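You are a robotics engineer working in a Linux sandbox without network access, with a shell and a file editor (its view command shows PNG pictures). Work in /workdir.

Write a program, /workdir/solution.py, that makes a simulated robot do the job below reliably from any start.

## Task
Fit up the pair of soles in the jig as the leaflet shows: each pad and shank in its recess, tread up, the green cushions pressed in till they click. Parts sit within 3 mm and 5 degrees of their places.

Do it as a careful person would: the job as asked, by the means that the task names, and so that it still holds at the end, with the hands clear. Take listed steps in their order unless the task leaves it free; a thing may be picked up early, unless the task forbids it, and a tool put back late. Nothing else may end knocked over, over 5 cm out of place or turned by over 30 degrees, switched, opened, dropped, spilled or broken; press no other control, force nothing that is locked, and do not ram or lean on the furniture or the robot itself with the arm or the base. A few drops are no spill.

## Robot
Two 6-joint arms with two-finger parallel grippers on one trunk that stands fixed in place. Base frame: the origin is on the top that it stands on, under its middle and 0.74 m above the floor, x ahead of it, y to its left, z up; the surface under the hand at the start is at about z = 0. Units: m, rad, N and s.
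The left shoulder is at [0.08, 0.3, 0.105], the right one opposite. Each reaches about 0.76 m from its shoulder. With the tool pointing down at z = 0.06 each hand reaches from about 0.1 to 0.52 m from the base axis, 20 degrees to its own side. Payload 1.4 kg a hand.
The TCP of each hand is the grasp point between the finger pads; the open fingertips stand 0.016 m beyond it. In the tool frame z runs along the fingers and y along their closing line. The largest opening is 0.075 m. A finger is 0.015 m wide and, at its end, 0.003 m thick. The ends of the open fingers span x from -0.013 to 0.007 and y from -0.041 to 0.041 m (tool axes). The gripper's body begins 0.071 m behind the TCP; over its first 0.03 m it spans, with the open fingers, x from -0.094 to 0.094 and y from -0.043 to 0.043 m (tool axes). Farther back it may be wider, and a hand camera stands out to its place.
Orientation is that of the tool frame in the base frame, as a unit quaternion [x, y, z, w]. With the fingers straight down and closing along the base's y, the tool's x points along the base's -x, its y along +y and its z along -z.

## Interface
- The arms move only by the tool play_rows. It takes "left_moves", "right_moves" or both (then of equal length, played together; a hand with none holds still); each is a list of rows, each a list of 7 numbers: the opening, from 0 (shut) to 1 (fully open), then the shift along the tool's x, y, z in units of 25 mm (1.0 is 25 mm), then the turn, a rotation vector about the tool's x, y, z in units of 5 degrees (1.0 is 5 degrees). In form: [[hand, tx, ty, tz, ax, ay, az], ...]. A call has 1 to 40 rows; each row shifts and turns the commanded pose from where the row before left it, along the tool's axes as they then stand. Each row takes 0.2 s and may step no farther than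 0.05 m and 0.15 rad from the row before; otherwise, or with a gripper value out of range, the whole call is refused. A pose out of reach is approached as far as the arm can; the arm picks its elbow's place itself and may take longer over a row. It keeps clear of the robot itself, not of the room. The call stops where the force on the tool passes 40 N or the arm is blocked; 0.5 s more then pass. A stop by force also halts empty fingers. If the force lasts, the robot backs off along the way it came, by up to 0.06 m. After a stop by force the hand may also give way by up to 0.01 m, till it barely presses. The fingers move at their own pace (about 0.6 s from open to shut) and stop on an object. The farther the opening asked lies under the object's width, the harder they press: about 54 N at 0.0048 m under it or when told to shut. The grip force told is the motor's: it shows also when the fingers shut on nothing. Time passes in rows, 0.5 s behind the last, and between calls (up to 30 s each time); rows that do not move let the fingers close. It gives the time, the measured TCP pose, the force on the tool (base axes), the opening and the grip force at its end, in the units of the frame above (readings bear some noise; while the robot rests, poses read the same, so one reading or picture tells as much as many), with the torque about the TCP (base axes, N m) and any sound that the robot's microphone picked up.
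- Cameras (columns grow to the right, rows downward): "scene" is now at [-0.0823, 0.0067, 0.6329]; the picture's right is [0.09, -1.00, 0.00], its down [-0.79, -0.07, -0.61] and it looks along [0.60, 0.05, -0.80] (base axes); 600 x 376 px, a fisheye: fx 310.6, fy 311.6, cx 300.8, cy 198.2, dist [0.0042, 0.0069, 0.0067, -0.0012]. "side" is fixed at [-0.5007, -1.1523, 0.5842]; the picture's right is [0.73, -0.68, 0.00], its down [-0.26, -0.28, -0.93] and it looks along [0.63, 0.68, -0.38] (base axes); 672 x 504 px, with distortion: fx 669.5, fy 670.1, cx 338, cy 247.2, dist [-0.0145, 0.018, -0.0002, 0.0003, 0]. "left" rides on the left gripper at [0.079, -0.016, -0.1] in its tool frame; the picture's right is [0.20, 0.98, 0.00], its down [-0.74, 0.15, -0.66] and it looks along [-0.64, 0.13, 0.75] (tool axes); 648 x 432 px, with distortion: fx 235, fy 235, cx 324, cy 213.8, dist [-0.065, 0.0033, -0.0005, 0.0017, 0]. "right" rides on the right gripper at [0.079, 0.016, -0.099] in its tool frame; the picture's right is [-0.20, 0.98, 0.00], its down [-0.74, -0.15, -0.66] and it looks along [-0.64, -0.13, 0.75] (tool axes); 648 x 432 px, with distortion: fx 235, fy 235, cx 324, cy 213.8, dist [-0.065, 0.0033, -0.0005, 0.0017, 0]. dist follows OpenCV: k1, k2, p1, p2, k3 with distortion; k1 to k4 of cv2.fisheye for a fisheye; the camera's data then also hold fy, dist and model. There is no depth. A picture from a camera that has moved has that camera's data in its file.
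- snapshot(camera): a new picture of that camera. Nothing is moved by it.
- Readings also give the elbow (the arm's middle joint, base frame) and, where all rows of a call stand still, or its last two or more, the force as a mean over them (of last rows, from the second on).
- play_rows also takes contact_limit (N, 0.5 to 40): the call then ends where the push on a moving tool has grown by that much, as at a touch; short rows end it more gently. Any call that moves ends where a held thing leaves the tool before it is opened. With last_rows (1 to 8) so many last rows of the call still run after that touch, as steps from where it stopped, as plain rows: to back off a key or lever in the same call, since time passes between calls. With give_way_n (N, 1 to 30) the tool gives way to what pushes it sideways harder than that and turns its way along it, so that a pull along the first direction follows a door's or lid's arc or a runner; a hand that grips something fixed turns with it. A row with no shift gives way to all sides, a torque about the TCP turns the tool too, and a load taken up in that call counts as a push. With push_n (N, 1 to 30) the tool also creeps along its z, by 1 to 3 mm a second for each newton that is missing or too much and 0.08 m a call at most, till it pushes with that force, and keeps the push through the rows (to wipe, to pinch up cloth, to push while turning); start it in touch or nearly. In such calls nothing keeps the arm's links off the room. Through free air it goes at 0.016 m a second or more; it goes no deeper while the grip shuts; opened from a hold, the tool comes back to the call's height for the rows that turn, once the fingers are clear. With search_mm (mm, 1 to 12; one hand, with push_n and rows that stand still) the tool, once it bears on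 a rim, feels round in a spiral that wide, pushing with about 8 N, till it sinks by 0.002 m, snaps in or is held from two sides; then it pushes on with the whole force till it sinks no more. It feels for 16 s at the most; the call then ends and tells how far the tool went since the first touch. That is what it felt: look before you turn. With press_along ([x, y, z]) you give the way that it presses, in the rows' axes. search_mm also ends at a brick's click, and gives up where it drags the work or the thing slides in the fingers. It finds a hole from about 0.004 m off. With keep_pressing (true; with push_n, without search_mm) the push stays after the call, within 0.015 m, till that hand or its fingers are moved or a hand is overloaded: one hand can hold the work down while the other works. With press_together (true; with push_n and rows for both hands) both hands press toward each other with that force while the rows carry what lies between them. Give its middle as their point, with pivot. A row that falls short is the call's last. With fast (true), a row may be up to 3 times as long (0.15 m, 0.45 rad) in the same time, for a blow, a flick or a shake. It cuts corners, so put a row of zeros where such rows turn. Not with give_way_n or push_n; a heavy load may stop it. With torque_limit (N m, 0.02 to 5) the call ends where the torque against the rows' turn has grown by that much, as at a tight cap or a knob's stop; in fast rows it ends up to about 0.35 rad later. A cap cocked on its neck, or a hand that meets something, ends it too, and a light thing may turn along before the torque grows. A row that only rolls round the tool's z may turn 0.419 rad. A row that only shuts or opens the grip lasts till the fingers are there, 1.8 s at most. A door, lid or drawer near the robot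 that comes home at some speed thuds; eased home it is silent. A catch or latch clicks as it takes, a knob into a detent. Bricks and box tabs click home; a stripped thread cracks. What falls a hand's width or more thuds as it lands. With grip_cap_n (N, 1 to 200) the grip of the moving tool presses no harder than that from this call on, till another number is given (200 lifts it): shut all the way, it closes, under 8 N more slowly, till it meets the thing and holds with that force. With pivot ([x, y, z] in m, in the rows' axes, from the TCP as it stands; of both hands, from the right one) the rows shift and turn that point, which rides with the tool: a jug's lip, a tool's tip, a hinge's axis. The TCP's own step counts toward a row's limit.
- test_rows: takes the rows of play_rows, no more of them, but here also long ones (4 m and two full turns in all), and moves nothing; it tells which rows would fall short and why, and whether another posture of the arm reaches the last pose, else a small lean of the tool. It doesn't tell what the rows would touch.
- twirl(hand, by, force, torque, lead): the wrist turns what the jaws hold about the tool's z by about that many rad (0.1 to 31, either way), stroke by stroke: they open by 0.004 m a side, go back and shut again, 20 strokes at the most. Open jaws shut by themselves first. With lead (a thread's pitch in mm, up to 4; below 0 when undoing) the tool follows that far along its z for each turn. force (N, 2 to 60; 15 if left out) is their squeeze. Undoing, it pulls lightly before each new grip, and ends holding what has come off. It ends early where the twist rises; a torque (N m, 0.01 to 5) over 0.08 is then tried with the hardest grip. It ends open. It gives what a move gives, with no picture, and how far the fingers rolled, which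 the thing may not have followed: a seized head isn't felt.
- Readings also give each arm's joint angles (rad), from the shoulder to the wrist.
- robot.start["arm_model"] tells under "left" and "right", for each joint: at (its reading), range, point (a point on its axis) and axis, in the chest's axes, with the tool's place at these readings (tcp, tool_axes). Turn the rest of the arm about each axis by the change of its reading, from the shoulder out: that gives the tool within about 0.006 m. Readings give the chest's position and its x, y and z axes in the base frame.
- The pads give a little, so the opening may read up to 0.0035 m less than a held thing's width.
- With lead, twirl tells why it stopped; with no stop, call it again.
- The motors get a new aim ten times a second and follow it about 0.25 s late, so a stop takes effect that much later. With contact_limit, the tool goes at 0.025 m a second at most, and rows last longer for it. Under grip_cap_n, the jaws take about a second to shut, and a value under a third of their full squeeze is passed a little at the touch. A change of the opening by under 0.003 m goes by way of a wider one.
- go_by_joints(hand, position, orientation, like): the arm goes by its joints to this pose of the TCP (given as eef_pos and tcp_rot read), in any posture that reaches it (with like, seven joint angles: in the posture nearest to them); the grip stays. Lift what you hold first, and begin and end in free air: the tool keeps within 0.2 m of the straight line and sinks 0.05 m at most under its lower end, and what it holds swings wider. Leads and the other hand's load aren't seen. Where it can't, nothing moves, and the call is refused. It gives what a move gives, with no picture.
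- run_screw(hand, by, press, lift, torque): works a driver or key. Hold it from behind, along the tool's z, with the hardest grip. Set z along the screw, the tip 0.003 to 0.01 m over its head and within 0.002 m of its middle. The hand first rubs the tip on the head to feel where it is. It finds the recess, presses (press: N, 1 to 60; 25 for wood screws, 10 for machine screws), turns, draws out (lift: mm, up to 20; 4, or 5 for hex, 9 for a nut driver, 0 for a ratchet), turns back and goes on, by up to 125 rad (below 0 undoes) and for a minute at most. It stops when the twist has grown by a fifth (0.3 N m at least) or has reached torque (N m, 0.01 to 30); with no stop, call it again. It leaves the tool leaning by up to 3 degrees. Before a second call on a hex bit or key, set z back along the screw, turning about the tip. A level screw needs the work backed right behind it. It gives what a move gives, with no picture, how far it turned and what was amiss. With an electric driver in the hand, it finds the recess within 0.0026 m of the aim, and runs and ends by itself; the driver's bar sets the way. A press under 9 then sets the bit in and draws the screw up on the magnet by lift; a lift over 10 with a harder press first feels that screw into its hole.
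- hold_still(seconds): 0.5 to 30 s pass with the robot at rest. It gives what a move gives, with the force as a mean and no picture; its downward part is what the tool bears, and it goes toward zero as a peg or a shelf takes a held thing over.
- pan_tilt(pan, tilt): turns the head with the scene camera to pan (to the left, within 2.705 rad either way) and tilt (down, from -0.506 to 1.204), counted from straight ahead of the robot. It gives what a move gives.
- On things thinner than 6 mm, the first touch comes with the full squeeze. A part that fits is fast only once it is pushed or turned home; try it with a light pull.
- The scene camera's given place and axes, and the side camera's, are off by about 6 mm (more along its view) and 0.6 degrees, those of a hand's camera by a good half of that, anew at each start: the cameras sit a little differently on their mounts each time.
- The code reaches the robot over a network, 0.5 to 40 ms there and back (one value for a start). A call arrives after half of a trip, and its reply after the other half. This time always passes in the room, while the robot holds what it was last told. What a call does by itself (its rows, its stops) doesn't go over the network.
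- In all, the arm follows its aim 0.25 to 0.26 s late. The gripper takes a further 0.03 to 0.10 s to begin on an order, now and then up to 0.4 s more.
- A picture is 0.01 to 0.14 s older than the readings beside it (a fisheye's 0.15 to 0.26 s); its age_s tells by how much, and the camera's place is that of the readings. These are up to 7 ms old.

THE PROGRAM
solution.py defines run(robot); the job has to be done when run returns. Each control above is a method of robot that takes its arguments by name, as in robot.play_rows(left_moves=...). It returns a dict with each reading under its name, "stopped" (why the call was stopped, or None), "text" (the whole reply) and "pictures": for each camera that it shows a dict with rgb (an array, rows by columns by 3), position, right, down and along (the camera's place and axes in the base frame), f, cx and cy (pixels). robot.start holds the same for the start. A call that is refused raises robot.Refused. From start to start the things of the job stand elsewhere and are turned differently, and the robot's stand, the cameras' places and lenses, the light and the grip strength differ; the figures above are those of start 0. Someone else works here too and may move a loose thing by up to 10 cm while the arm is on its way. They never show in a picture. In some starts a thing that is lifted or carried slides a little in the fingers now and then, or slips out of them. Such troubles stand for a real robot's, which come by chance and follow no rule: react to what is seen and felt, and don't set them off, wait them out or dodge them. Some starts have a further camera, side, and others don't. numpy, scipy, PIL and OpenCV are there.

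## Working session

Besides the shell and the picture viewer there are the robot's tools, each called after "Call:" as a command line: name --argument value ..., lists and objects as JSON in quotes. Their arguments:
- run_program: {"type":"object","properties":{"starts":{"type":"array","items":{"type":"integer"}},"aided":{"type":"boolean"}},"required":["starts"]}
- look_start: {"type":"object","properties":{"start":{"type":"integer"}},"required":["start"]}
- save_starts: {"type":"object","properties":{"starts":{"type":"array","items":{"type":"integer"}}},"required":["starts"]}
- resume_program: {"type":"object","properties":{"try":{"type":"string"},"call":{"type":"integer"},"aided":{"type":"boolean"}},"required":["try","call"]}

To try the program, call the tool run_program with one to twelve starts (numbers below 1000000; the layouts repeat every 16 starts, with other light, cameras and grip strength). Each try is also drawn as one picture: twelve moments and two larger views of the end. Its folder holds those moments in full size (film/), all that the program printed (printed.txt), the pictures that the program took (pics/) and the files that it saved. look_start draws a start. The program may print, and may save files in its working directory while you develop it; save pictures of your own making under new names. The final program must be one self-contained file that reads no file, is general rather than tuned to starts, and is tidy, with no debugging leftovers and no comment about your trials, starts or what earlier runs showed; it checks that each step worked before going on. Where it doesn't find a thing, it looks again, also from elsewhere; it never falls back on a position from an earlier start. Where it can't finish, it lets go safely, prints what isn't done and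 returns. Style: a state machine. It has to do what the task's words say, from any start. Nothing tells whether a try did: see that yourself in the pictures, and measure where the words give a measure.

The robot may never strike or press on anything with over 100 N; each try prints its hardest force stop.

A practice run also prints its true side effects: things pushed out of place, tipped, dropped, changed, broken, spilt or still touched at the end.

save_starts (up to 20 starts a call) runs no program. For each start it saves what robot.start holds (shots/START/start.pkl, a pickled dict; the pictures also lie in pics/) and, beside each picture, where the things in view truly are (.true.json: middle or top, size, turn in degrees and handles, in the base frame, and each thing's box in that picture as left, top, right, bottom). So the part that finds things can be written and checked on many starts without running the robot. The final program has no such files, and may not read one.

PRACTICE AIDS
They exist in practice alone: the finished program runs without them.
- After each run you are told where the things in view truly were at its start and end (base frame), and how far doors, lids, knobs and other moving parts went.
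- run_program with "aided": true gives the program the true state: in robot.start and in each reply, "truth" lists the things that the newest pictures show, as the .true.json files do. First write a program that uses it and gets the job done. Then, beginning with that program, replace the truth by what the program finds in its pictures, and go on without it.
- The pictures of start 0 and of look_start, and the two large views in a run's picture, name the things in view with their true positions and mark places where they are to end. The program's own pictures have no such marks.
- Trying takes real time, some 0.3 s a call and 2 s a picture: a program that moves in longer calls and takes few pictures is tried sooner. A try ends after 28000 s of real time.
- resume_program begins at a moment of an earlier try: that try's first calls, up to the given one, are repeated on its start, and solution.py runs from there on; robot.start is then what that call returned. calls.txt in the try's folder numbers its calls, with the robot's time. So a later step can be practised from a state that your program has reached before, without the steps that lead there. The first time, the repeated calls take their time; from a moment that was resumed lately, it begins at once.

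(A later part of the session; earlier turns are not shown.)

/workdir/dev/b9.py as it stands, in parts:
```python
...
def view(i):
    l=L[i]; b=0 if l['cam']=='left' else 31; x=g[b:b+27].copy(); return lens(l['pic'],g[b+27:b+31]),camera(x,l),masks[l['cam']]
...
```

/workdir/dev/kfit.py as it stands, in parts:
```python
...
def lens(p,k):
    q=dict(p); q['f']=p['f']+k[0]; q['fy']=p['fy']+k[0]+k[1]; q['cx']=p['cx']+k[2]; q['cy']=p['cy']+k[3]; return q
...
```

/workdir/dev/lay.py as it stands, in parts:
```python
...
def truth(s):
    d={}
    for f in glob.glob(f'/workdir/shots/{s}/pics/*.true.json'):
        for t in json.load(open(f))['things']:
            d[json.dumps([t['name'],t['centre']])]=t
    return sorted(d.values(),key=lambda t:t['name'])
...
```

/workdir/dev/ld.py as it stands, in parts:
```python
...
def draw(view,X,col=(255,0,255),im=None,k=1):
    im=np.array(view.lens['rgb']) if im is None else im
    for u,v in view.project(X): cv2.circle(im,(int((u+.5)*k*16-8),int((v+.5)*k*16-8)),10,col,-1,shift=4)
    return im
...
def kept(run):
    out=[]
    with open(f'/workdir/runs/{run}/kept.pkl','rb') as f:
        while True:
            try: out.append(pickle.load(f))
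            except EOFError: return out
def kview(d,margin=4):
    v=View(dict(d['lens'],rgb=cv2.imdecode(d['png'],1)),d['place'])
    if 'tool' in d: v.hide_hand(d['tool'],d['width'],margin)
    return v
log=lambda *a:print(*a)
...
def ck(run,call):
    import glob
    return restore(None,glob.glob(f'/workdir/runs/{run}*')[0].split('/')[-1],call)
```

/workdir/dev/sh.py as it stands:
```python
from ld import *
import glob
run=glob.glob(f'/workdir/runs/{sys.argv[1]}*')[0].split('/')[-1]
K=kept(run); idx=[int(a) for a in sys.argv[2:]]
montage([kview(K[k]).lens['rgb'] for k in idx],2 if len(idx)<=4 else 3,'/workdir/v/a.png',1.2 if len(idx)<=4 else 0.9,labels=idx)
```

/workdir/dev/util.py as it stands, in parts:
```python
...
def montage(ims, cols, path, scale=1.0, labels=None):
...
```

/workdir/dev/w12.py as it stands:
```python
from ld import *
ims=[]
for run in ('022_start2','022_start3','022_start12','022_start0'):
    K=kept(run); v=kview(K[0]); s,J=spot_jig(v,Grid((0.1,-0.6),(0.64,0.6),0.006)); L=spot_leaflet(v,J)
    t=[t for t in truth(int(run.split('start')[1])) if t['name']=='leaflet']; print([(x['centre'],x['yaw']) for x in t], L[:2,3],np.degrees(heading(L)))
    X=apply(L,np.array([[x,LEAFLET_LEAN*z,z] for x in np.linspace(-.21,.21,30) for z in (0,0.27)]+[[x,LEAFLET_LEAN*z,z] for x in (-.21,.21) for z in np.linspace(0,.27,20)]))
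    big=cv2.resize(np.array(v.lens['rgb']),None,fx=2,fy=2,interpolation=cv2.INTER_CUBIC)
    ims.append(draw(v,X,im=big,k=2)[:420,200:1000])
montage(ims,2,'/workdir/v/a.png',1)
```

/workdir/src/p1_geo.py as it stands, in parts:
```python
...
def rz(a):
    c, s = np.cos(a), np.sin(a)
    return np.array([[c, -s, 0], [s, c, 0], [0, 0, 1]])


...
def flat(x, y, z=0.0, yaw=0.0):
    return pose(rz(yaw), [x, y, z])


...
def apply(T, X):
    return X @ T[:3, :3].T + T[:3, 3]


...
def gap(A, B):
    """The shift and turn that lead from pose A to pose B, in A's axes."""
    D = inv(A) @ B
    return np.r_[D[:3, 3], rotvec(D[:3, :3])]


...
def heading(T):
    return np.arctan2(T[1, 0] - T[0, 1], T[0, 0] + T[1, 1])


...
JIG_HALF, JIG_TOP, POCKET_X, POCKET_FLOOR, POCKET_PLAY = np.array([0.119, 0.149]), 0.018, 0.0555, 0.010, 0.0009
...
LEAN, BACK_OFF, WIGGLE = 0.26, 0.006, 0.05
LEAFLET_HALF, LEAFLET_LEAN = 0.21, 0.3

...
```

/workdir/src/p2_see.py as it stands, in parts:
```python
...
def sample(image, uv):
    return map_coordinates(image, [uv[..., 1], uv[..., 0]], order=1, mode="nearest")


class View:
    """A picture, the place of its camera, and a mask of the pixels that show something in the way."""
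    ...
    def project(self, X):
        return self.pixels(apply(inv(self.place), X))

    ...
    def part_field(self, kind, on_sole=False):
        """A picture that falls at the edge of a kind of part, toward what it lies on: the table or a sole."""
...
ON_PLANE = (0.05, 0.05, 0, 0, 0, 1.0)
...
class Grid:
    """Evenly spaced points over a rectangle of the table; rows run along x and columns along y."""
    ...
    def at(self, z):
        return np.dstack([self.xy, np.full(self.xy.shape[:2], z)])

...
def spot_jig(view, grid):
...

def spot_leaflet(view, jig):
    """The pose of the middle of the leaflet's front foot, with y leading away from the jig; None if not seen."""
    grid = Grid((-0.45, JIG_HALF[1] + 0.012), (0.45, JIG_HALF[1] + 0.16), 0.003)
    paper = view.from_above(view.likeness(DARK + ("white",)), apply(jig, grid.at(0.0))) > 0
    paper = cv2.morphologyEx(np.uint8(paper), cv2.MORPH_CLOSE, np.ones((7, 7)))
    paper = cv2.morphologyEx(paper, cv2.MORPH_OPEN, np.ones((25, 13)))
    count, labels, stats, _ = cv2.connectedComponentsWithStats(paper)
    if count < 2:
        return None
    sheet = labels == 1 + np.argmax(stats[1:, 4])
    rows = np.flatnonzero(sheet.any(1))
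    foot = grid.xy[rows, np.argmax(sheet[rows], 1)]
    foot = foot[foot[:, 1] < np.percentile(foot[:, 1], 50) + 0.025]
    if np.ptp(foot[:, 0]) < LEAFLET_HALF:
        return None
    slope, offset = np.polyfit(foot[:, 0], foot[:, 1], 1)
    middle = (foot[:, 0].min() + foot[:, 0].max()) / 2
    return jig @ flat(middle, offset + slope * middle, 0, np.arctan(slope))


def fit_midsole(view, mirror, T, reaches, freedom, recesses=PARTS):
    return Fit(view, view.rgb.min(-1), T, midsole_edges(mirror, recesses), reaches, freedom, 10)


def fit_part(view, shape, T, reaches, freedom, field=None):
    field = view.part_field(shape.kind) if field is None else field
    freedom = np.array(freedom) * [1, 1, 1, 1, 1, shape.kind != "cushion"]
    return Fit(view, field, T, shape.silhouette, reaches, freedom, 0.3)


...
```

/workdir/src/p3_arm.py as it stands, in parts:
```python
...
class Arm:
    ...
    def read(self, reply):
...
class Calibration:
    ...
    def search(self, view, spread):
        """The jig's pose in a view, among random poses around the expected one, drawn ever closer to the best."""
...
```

View /workdir/v/a.png

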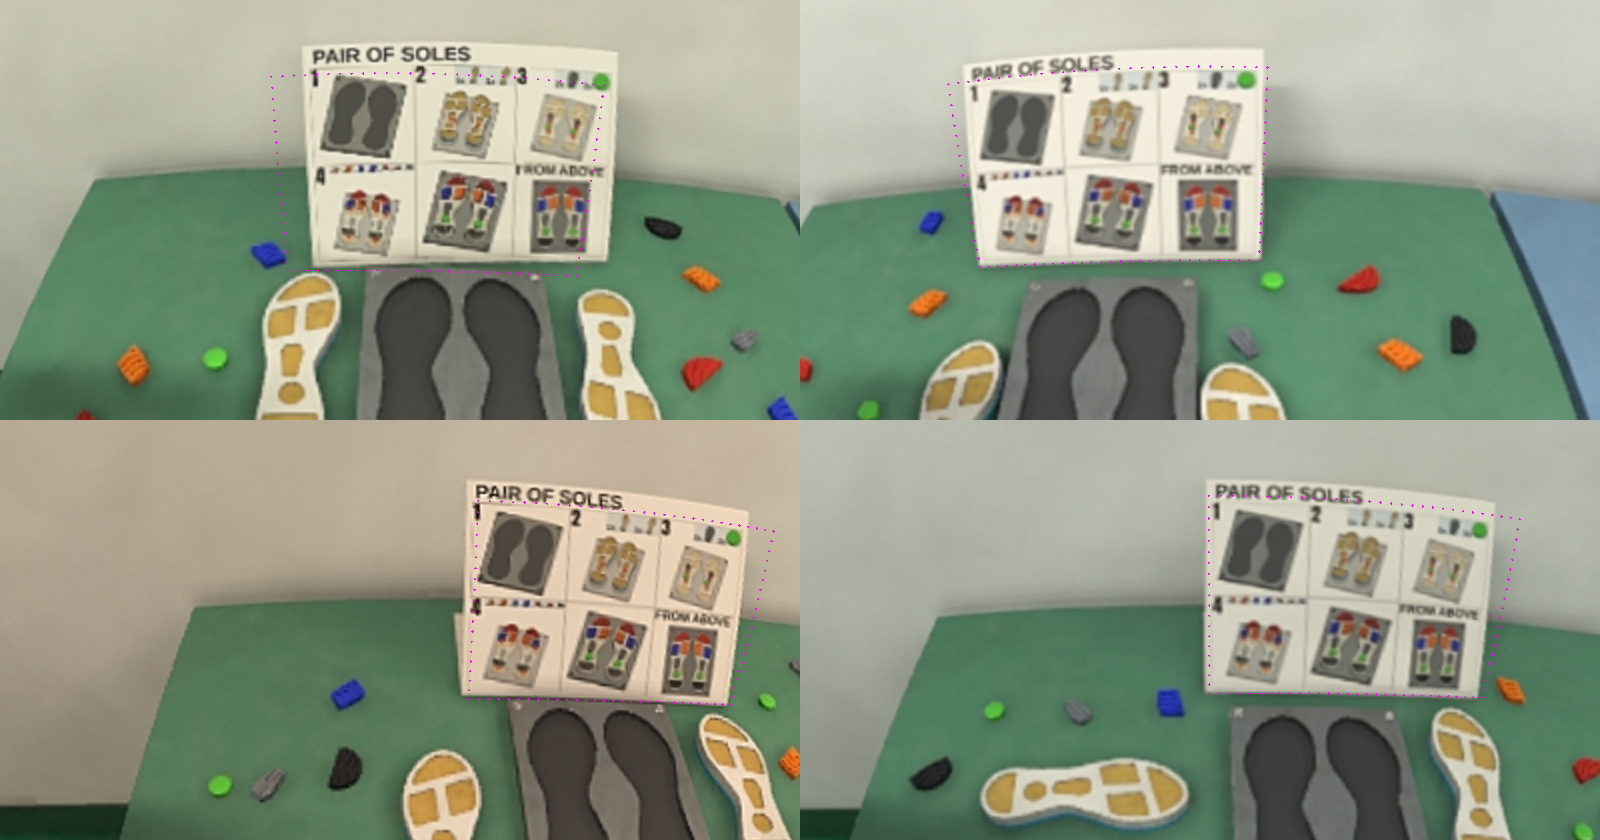

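```bash
cd /workdir; python - <<'E'
p='src/p2_see.py'; s=open(p).read()
old=s[s.index("def spot_leaflet"):s.index("def fit_midsole")]
new='''def spot_leaflet(view, jig):
    """The pose of the middle of the leaflet's front foot, with y leading away from the jig; None if not seen."""
    def border(grow):
        half, sides = LEAFLET_HALF + grow, itertools.product((-1, 1), np.linspace(0.005, 0.06, 8))
        x, z = np.array([(k * half, -grow) for k in np.linspace(-0.97, 0.97, 20)] + [(k * half, h) for k, h in sides]).T
        return np.column_stack([x, LEAFLET_LEAN * z, z])

    shade, best = np.log(view.rgb.min(-1)), (0.4, None)
    shifts = Grid((-0.2, JIG_HALF[1]), (0.2, JIG_HALF[1] + 0.13), 0.004).at(0.0).reshape(-1, 1, 3)
    for yaw in np.radians(np.arange(-15, 16)):
        paper, beside = (sample(shade, view.project(apply(jig, shifts + border(grow) @ rz(yaw).T))) for grow in (-0.004, 0.004))
        score = np.clip(paper - beside, -1, 1).mean(1)
        if score.max() > best[0]:
            best = (score.max(), jig @ flat(*shifts[score.argmax(), 0], yaw))
    log("   leaflet", best[0])  #DEV
    return best[1]


'''
open(p,'w').write(s.replace(old,new))
p='src/p1_geo.py'; s=open(p).read()
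open(p,'w').write(s.replace("LEAFLET_HALF, LEAFLET_LEAN = 0.21, 0.3","LEAFLET_HALF, LEAFLET_HEIGHT, LEAFLET_LEAN = 0.21, 0.265, 0.36"))
E
cd dev; python w12.py; python - <<'E'
from ld import *
for s in range(16):
    st=pickle.load(open(f'../shots/{s}/start.pkl','rb')); v=View(st['pictures']['scene']); _,J=spot_jig(v,Grid((0.25,-0.4),(0.5,0.3),0.006)); t0=time.time(); L=spot_leaflet(v,J)
    lf=[t for t in truth(s) if t['name']=='leaflet']
    print(s,None if L is None else (gap(J,L)[[0,1,5]],), [gap(flat(*t['centre'][:2],0,np.radians(t['yaw']))@flat(0,-0.0965),L)[[0,1,5]] for t in lf if L is not None],round(time.time()-t0,1))
E
cp /workdir/v/a.png /workdir/v/b.png; python sh.py 022_start3 42 43
```

```text
   leaflet 0.4904642
[([0.642, -0.079, 0.133], -86.0)] [ 0.5702 -0.0986] -88.0
   leaflet 0.6526943
[] [0.5752 0.1252] -88.99999999999999
   leaflet 0.6037373
[] [ 0.5422 -0.2942] -89.99999999999999
   leaflet 0.63289523
[([0.658, -0.227, 0.133], -90.0)] [ 0.5491 -0.2134] -88.99999999999999
   leaflet 0.44755533
0 (array([ 0.064 ,  0.193 , -0.0349]),) [array([-0.0158, -0.0144,  0.    ])] 1.1
   leaflet 0.7222817
1 (array([ 0.028 ,  0.185 , -0.0524]),) [array([-0.0049,  0.0083,  0.    ])] 1.1
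   leaflet 0.5363969
2 (array([0.004 , 0.185 , 0.0873]),) [array([ 0.0026,  0.0269, -0.0175])] 1.1
   leaflet 0.6559887
3 (array([ 0.008 ,  0.201 , -0.0349]),) [] 1.1
   leaflet 0.57600576
4 (array([-0.124 ,  0.189 ,  0.0698]),) [array([0.0114, 0.0033, 0.    ])] 1.1
   leaflet 0.66609025
5 (array([0.028 , 0.197 , 0.0175]),) [array([-0.0005,  0.0024,  0.    ])] 1.1
   leaflet 0.45540702
6 (array([-0.012 ,  0.205 , -0.0175]),) [array([-0.0037,  0.007 ,  0.    ])] 1.1
   leaflet 0.4181232
7 (array([0.008 , 0.193 , 0.0175]),) [array([-0.0012,  0.0107,  0.0349])] 1.2
   leaflet 0.72909504
8 (array([ 0.024 ,  0.189 , -0.0175]),) [array([0.0014, 0.0032, 0.0175])] 1.2
   leaflet 0.5974717
9 (array([ 0.    ,  0.209 , -0.0349]),) [] 1.2
   leaflet 0.5352327
10 (array([ 0.124 ,  0.193 , -0.0349]),) [array([-0.0101, -0.0005,  0.0175])] 1.2
   leaflet 0.5746826
11 (array([0.048 , 0.185 , 0.0524]),) [array([ 0.0131,  0.0282, -0.0175])] 1.1
   leaflet 0.61093694
12 (array([ 0.032 ,  0.177 , -0.0349]),) [] 1.1
   leaflet 0.6654212
13 (array([-0.024 ,  0.185 , -0.0349]),) [array([0.0081, 0.0057, 0.0175])] 1.1
   leaflet 0.7361857
14 (array([-0.016 ,  0.185 ,  0.0524]),) [] 1.2
   leaflet 0.6011017
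15 (array([ 0.036 ,  0.201 , -0.0349]),) [] 1.1
```

View /workdir/v/a.png

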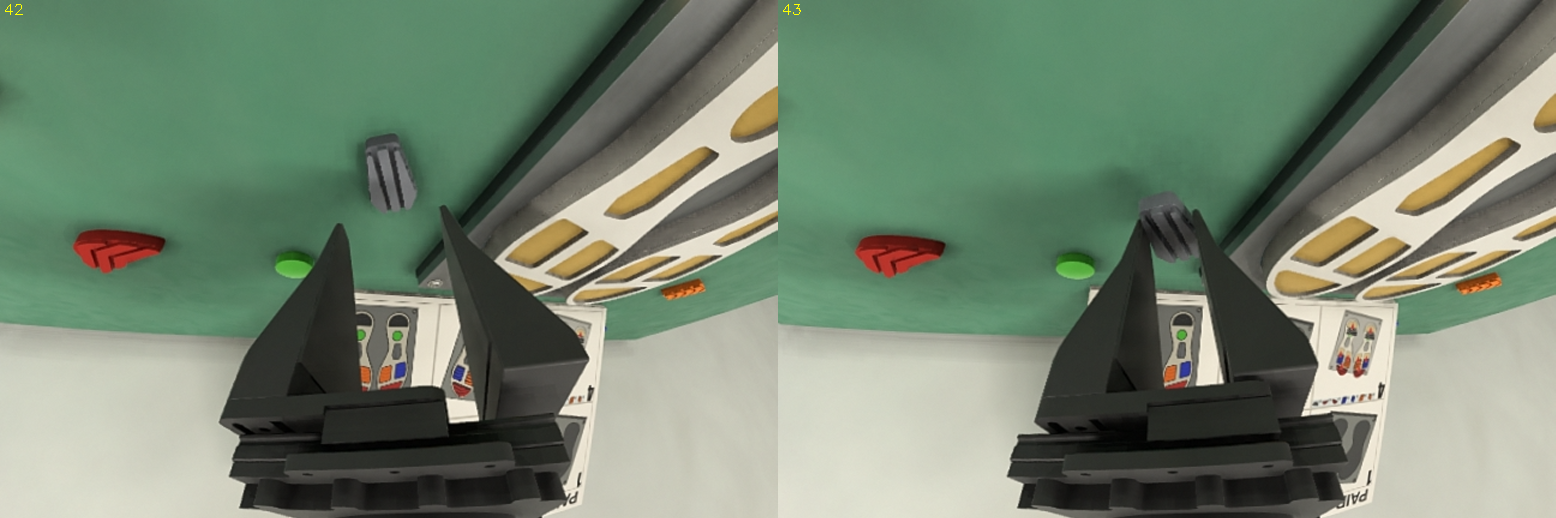

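```bash
cd /workdir/dev; python - <<'E'
from ld import *
ims=[]
for s in (2,11):
    st=pickle.load(open(f'../shots/{s}/start.pkl','rb')); v=View(st['pictures']['scene']); _,J=spot_jig(v,Grid((0.25,-0.4),(0.5,0.3),0.006)); L=spot_leaflet(v,J); print(J[:2,3],L[:2,3])
    X=apply(L,np.array([[x,LEAFLET_LEAN*z,z] for x in np.linspace(-.21,.21,30) for z in (0,0.265)]+[[x,LEAFLET_LEAN*z,z] for x in (-.21,.21) for z in np.linspace(0,.265,20)]))
    big=cv2.resize(np.array(v.lens['rgb']),None,fx=4,fy=4,interpolation=cv2.INTER_CUBIC); c=(v.project(L[None,:3,3])[0]*4).astype(int)
    ims.append(draw(v,X,im=big,k=4)[max(0,c[1]-480):c[1]+100,c[0]-400:c[0]+400])
montage(ims,2,'/workdir/v/a.png',1)
E
```

```text
   leaflet 0.5363969
[ 0.388 -0.076] [ 0.5727 -0.0865]
   leaflet 0.5746826
[0.388 0.032] [ 0.5712 -0.0224]
```

View /workdir/v/a.png

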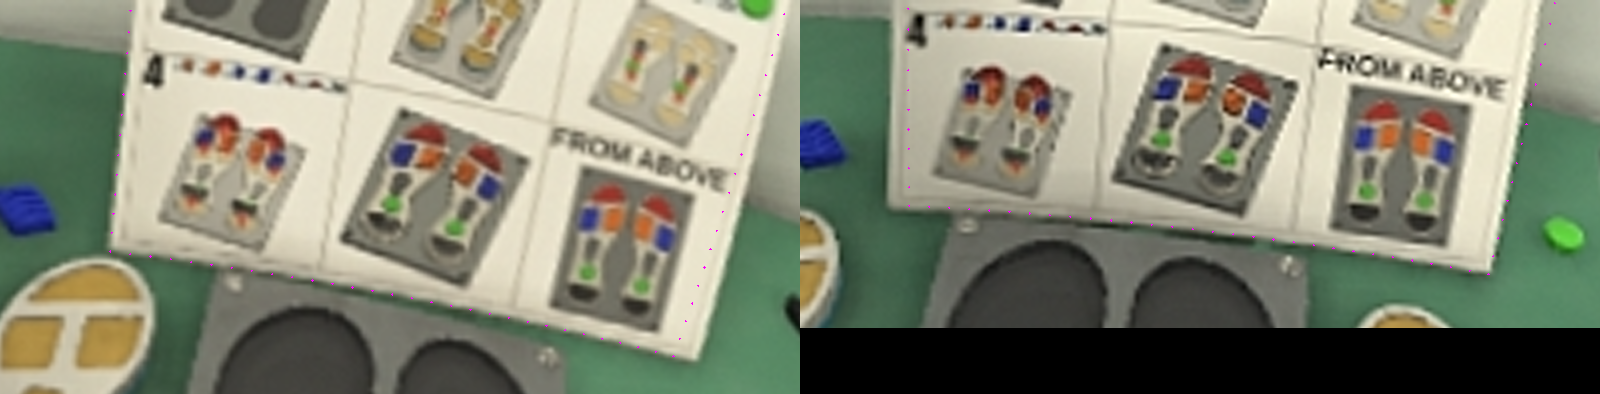

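View /workdir/v/b.png

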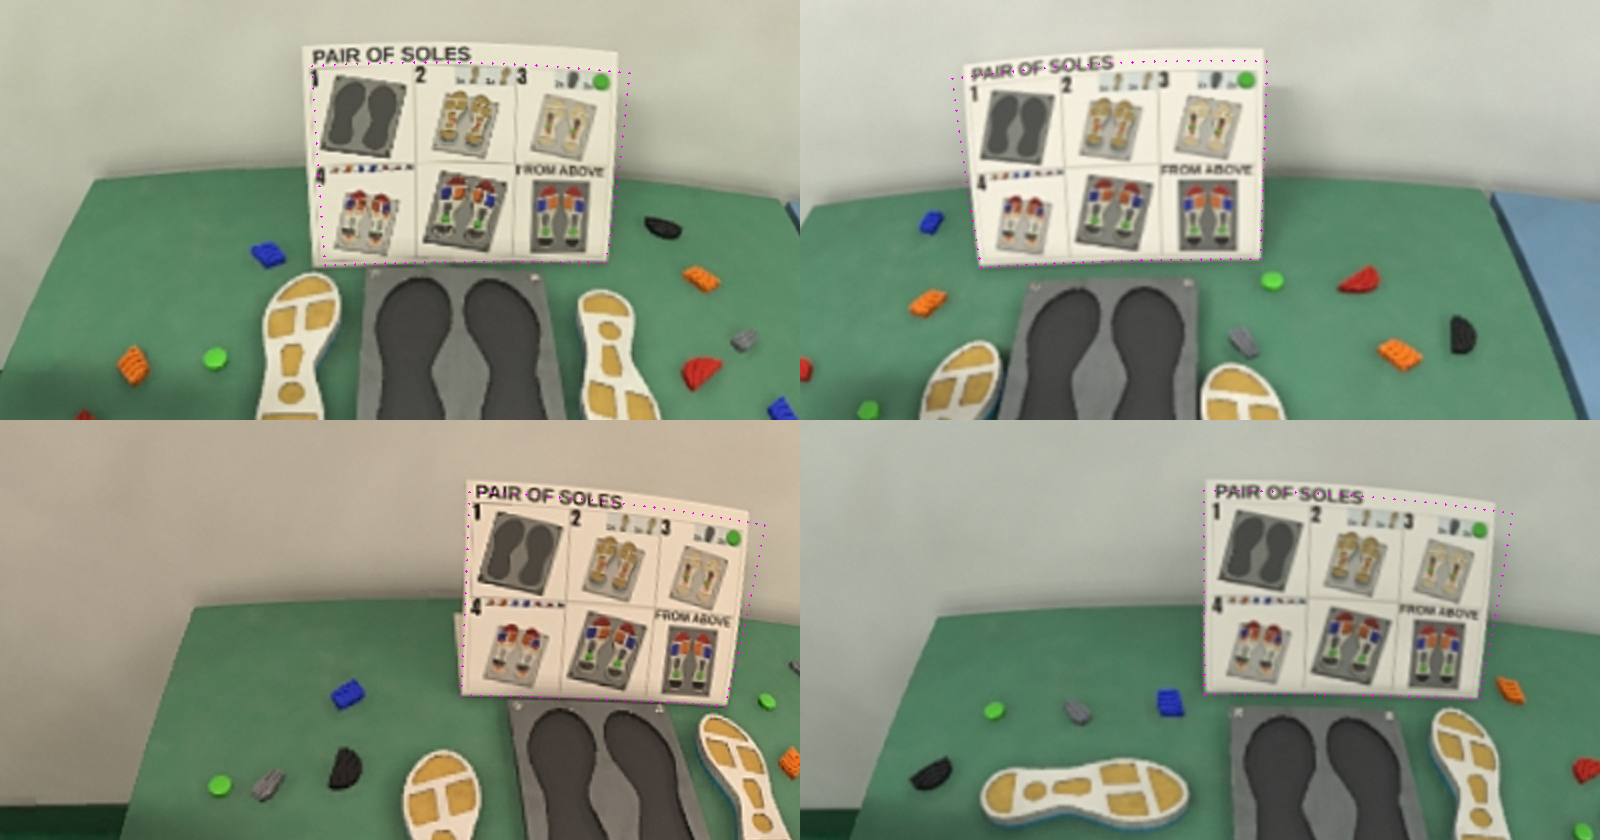

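```bash
cd /workdir; grep -n "^.\{9\}jig \|head " runs/022_*/log.txt | cut -c1-170
```

```text
runs/022_start0/log.txt:3:[   9.5] jig 0.8056716918945312 [ 0.358 -0.156] True
runs/022_start0/log.txt:106:[ 156.1] head 0.959987680210049 [10.4 -7.3 -4.3  2.9  2.1  2.9]
runs/022_start12/log.txt:3:[   9.7] jig 0.842525064945221 [ 0.376 -0.264] True
runs/022_start12/log.txt:106:[ 151.4] head 0.9658481503081288 [ 1.3  1.4 -0.5  2.4  2.   4.8]
runs/022_start2/log.txt:3:[   9.6] jig 0.8832024335861206 [ 0.382 -0.072] True
runs/022_start2/log.txt:106:[ 146.1] head 0.9638554221630257 [  6.2   6.3  21.2  -2.8  -7.  -10.9]
runs/022_start3/log.txt:3:[   9.7] jig 0.8309085369110107 [0.37  0.126] True
runs/022_start3/log.txt:107:[ 164.9] head 0.9659100794374428 [-1.   0.6 -1.1 -1.6 -3.3 -2.5]
```

```bash
cd /workdir; sed -i 's/0.21, 0.265, 0.36/0.21, 0.265, 0.5/' src/p1_geo.py; python - <<'E'
p='src/p2_see.py'; s=open(p).read()
old=s[s.index("def spot_leaflet"):s.index("def fit_midsole")]
new='''def spot_leaflet(view, jig):
    """The pose of the middle of the leaflet's front foot, with y leading away from the jig; None if not seen."""
    def border(half, grow):
        foot = [(k * half, -grow) for k in np.linspace(-0.97, 0.97, 20)]
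        x, z = np.array(foot + [(k * (half + grow), h) for k in (-1, 1) for h in np.linspace(0.005, 0.06, 8)]).T
        return np.column_stack([x, LEAFLET_LEAN * z, z])

    shade, best = np.log(view.rgb.min(-1)), (0.35, None)
    shifts = Grid((-0.2, JIG_HALF[1]), (0.2, JIG_HALF[1] + 0.11), 0.004).at(0.0).reshape(-1, 1, 3)
    for yaw, half in itertools.product(np.radians(np.arange(-12, 13)), LEAFLET_HALF * np.array([0.97, 1, 1.03])):
        paper, beside = (sample(shade, view.project(apply(jig, shifts + border(half, grow) @ rz(yaw).T)))
                         for grow in (-0.004, 0.004))
        score = np.clip(paper - beside, -1, 1).mean(1)
        if score.max() > best[0]:
            best = (score.max(), jig @ flat(*shifts[score.argmax(), 0], yaw))
    log("   leaflet", best[0])  #DEV
    return best[1]


'''
open(p,'w').write(s.replace(old,new))
E
cd dev; python - <<'E'
from ld import *
ims=[]
for run in ('022_start2','022_start3','022_start12','022_start0'):
    K=kept(run); d=[d for d in K if d['tag']=='survey'][0]; v=kview(d); job,_=ck(run,int(sorted(os.listdir(f'../runs/{run}/ck'),key=lambda f:int(f[:-4]))[5][:-4])); L=spot_leaflet(v,job.room.jig)
    print([flat(*t['centre'][:2],0,np.radians(t['yaw']))@[0,-0.0965,0,1] for t in truth(int(run.split('start')[1])) if t['name']=='leaflet'], L[:2,3],np.degrees(heading(L)))
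    X=apply(L,np.array([[x,LEAFLET_LEAN*z,z] for x in np.linspace(-.21,.21,30) for z in (0,0.265)]+[[x,LEAFLET_LEAN*z,z] for x in (-.21,.21) for z in np.linspace(0,.265,20)]))
    big=cv2.resize(np.array(v.lens['rgb']),None,fx=2,fy=2,interpolation=cv2.INTER_CUBIC)
    ims.append(draw(v,X,im=big,k=2)[:320,400:1000])
montage(ims,2,'/workdir/v/a.png',1)
E
```

```text
   leaflet 0.64080375
[array([ 0.5457, -0.0857,  0.    ,  1.    ])] [ 0.5516 -0.0867] -87.12570388541464
   leaflet 0.6586626
[] [0.5708 0.1305] -88.6930399641172
   leaflet 0.63211644
[] [ 0.5443 -0.2977] -89.7869840206608
   leaflet 0.6653449
[array([ 0.5615, -0.227 ,  0.    ,  1.    ])] [ 0.5633 -0.2254] -89.89330667511975
```

View /workdir/v/a.png

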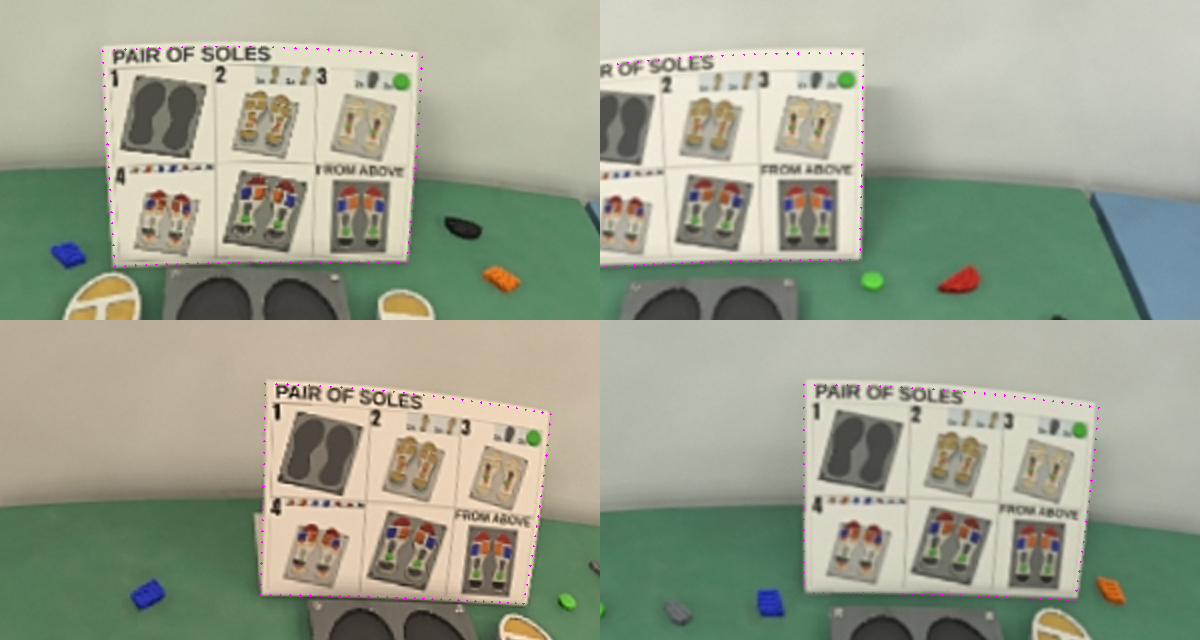

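```bash
cd /workdir/dev; cat > t_held.py <<'E'
from ld import *
import re,collections
res=collections.defaultdict(list)
for run in sys.argv[1:]:
    K=kept(run); L=open(f'../runs/{run}/log.txt').read().split('\n')
    for i,l in enumerate(L):
        m=re.search(r'CK (\d+) place (.*)',l)
        if not m or 'midsole' in l: continue
        try: job,st=ck(run,int(m[1]))
        except Exception as e: continue
        if job.held is None: continue
        k=int(re.search(r'pic (\d+)',[x for x in L[i:i+6] if ' pic ' in x][0])[1]); d=K[k]; v=kview(d); th=job.thing
        T=d['tool']@job.held; f=fit_part(v,th.shape,T,(7,5,3,2,2),ON_PLANE,v.part_field(th.kind,True)); e=gap(T,f.pose)
        res[th.kind].append('%s:%d %.2f (%.1f %.1f %.1f)'%(run[9:],k,f.support,e[0]*1e3,e[1]*1e3,np.degrees(e[5])))
for k,r in res.items(): print(k,' | '.join(r))
E
python t_held.py 022_start0 022_start2 022_start3 022_start12
```

```text
shank 0:47 0.54 (-0.3 -2.0 -2.5) | 0:53 0.46 (0.2 -1.8 -1.4) | 2:52 0.49 (0.5 -1.4 2.1) | 2:61 0.45 (0.1 -0.8 -0.1) | 3:44 0.17 (-2.8 1.7 9.7) | 3:53 0.46 (0.0 -0.4 0.2) | 3:62 0.47 (0.1 -0.2 -0.1) | 12:47 0.50 (0.1 -0.2 -0.2) | 12:92 0.61 (-0.2 -0.6 0.1)
cushion 0:59 0.51 (-1.6 0.2 -0.0) | 0:64 0.52 (0.6 -0.1 0.0) | 0:73 0.46 (-1.6 0.0 0.0) | 2:67 0.47 (1.7 0.2 0.0) | 2:72 0.43 (-1.4 0.3 -0.0) | 3:68 0.46 (1.7 0.1 0.0) | 3:73 0.40 (0.3 -0.0 0.0) | 12:101 0.43 (-1.5 0.6 -0.0) | 12:111 0.49 (1.6 -0.1 -0.0)
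toe pad 0:118 0.86 (-0.1 -0.3 1.5) | 0:176 0.79 (-0.0 -0.4 -2.1) | 3:95 0.84 (-0.2 -0.3 0.5) | 12:121 0.78 (0.2 -0.5 1.2) | 12:148 0.77 (0.2 -0.0 0.2)
outer pad 0:127 0.72 (-0.1 0.2 0.6) | 0:145 0.61 (0.1 0.2 -0.3) | 3:78 0.64 (0.2 0.4 -1.2) | 12:130 0.63 (-0.2 0.2 -0.5) | 12:139 0.58 (0.1 0.0 0.4)
heel pad 0:136 0.67 (-1.7 0.0 -6.9) | 0:161 0.80 (-0.0 0.2 0.0) | 2:82 0.83 (-0.1 0.0 -0.3) | 3:104 0.80 (0.0 0.1 0.1) | 12:60 0.79 (-0.2 0.1 -0.9) | 12:69 0.79 (-0.1 -0.0 -0.5)
```

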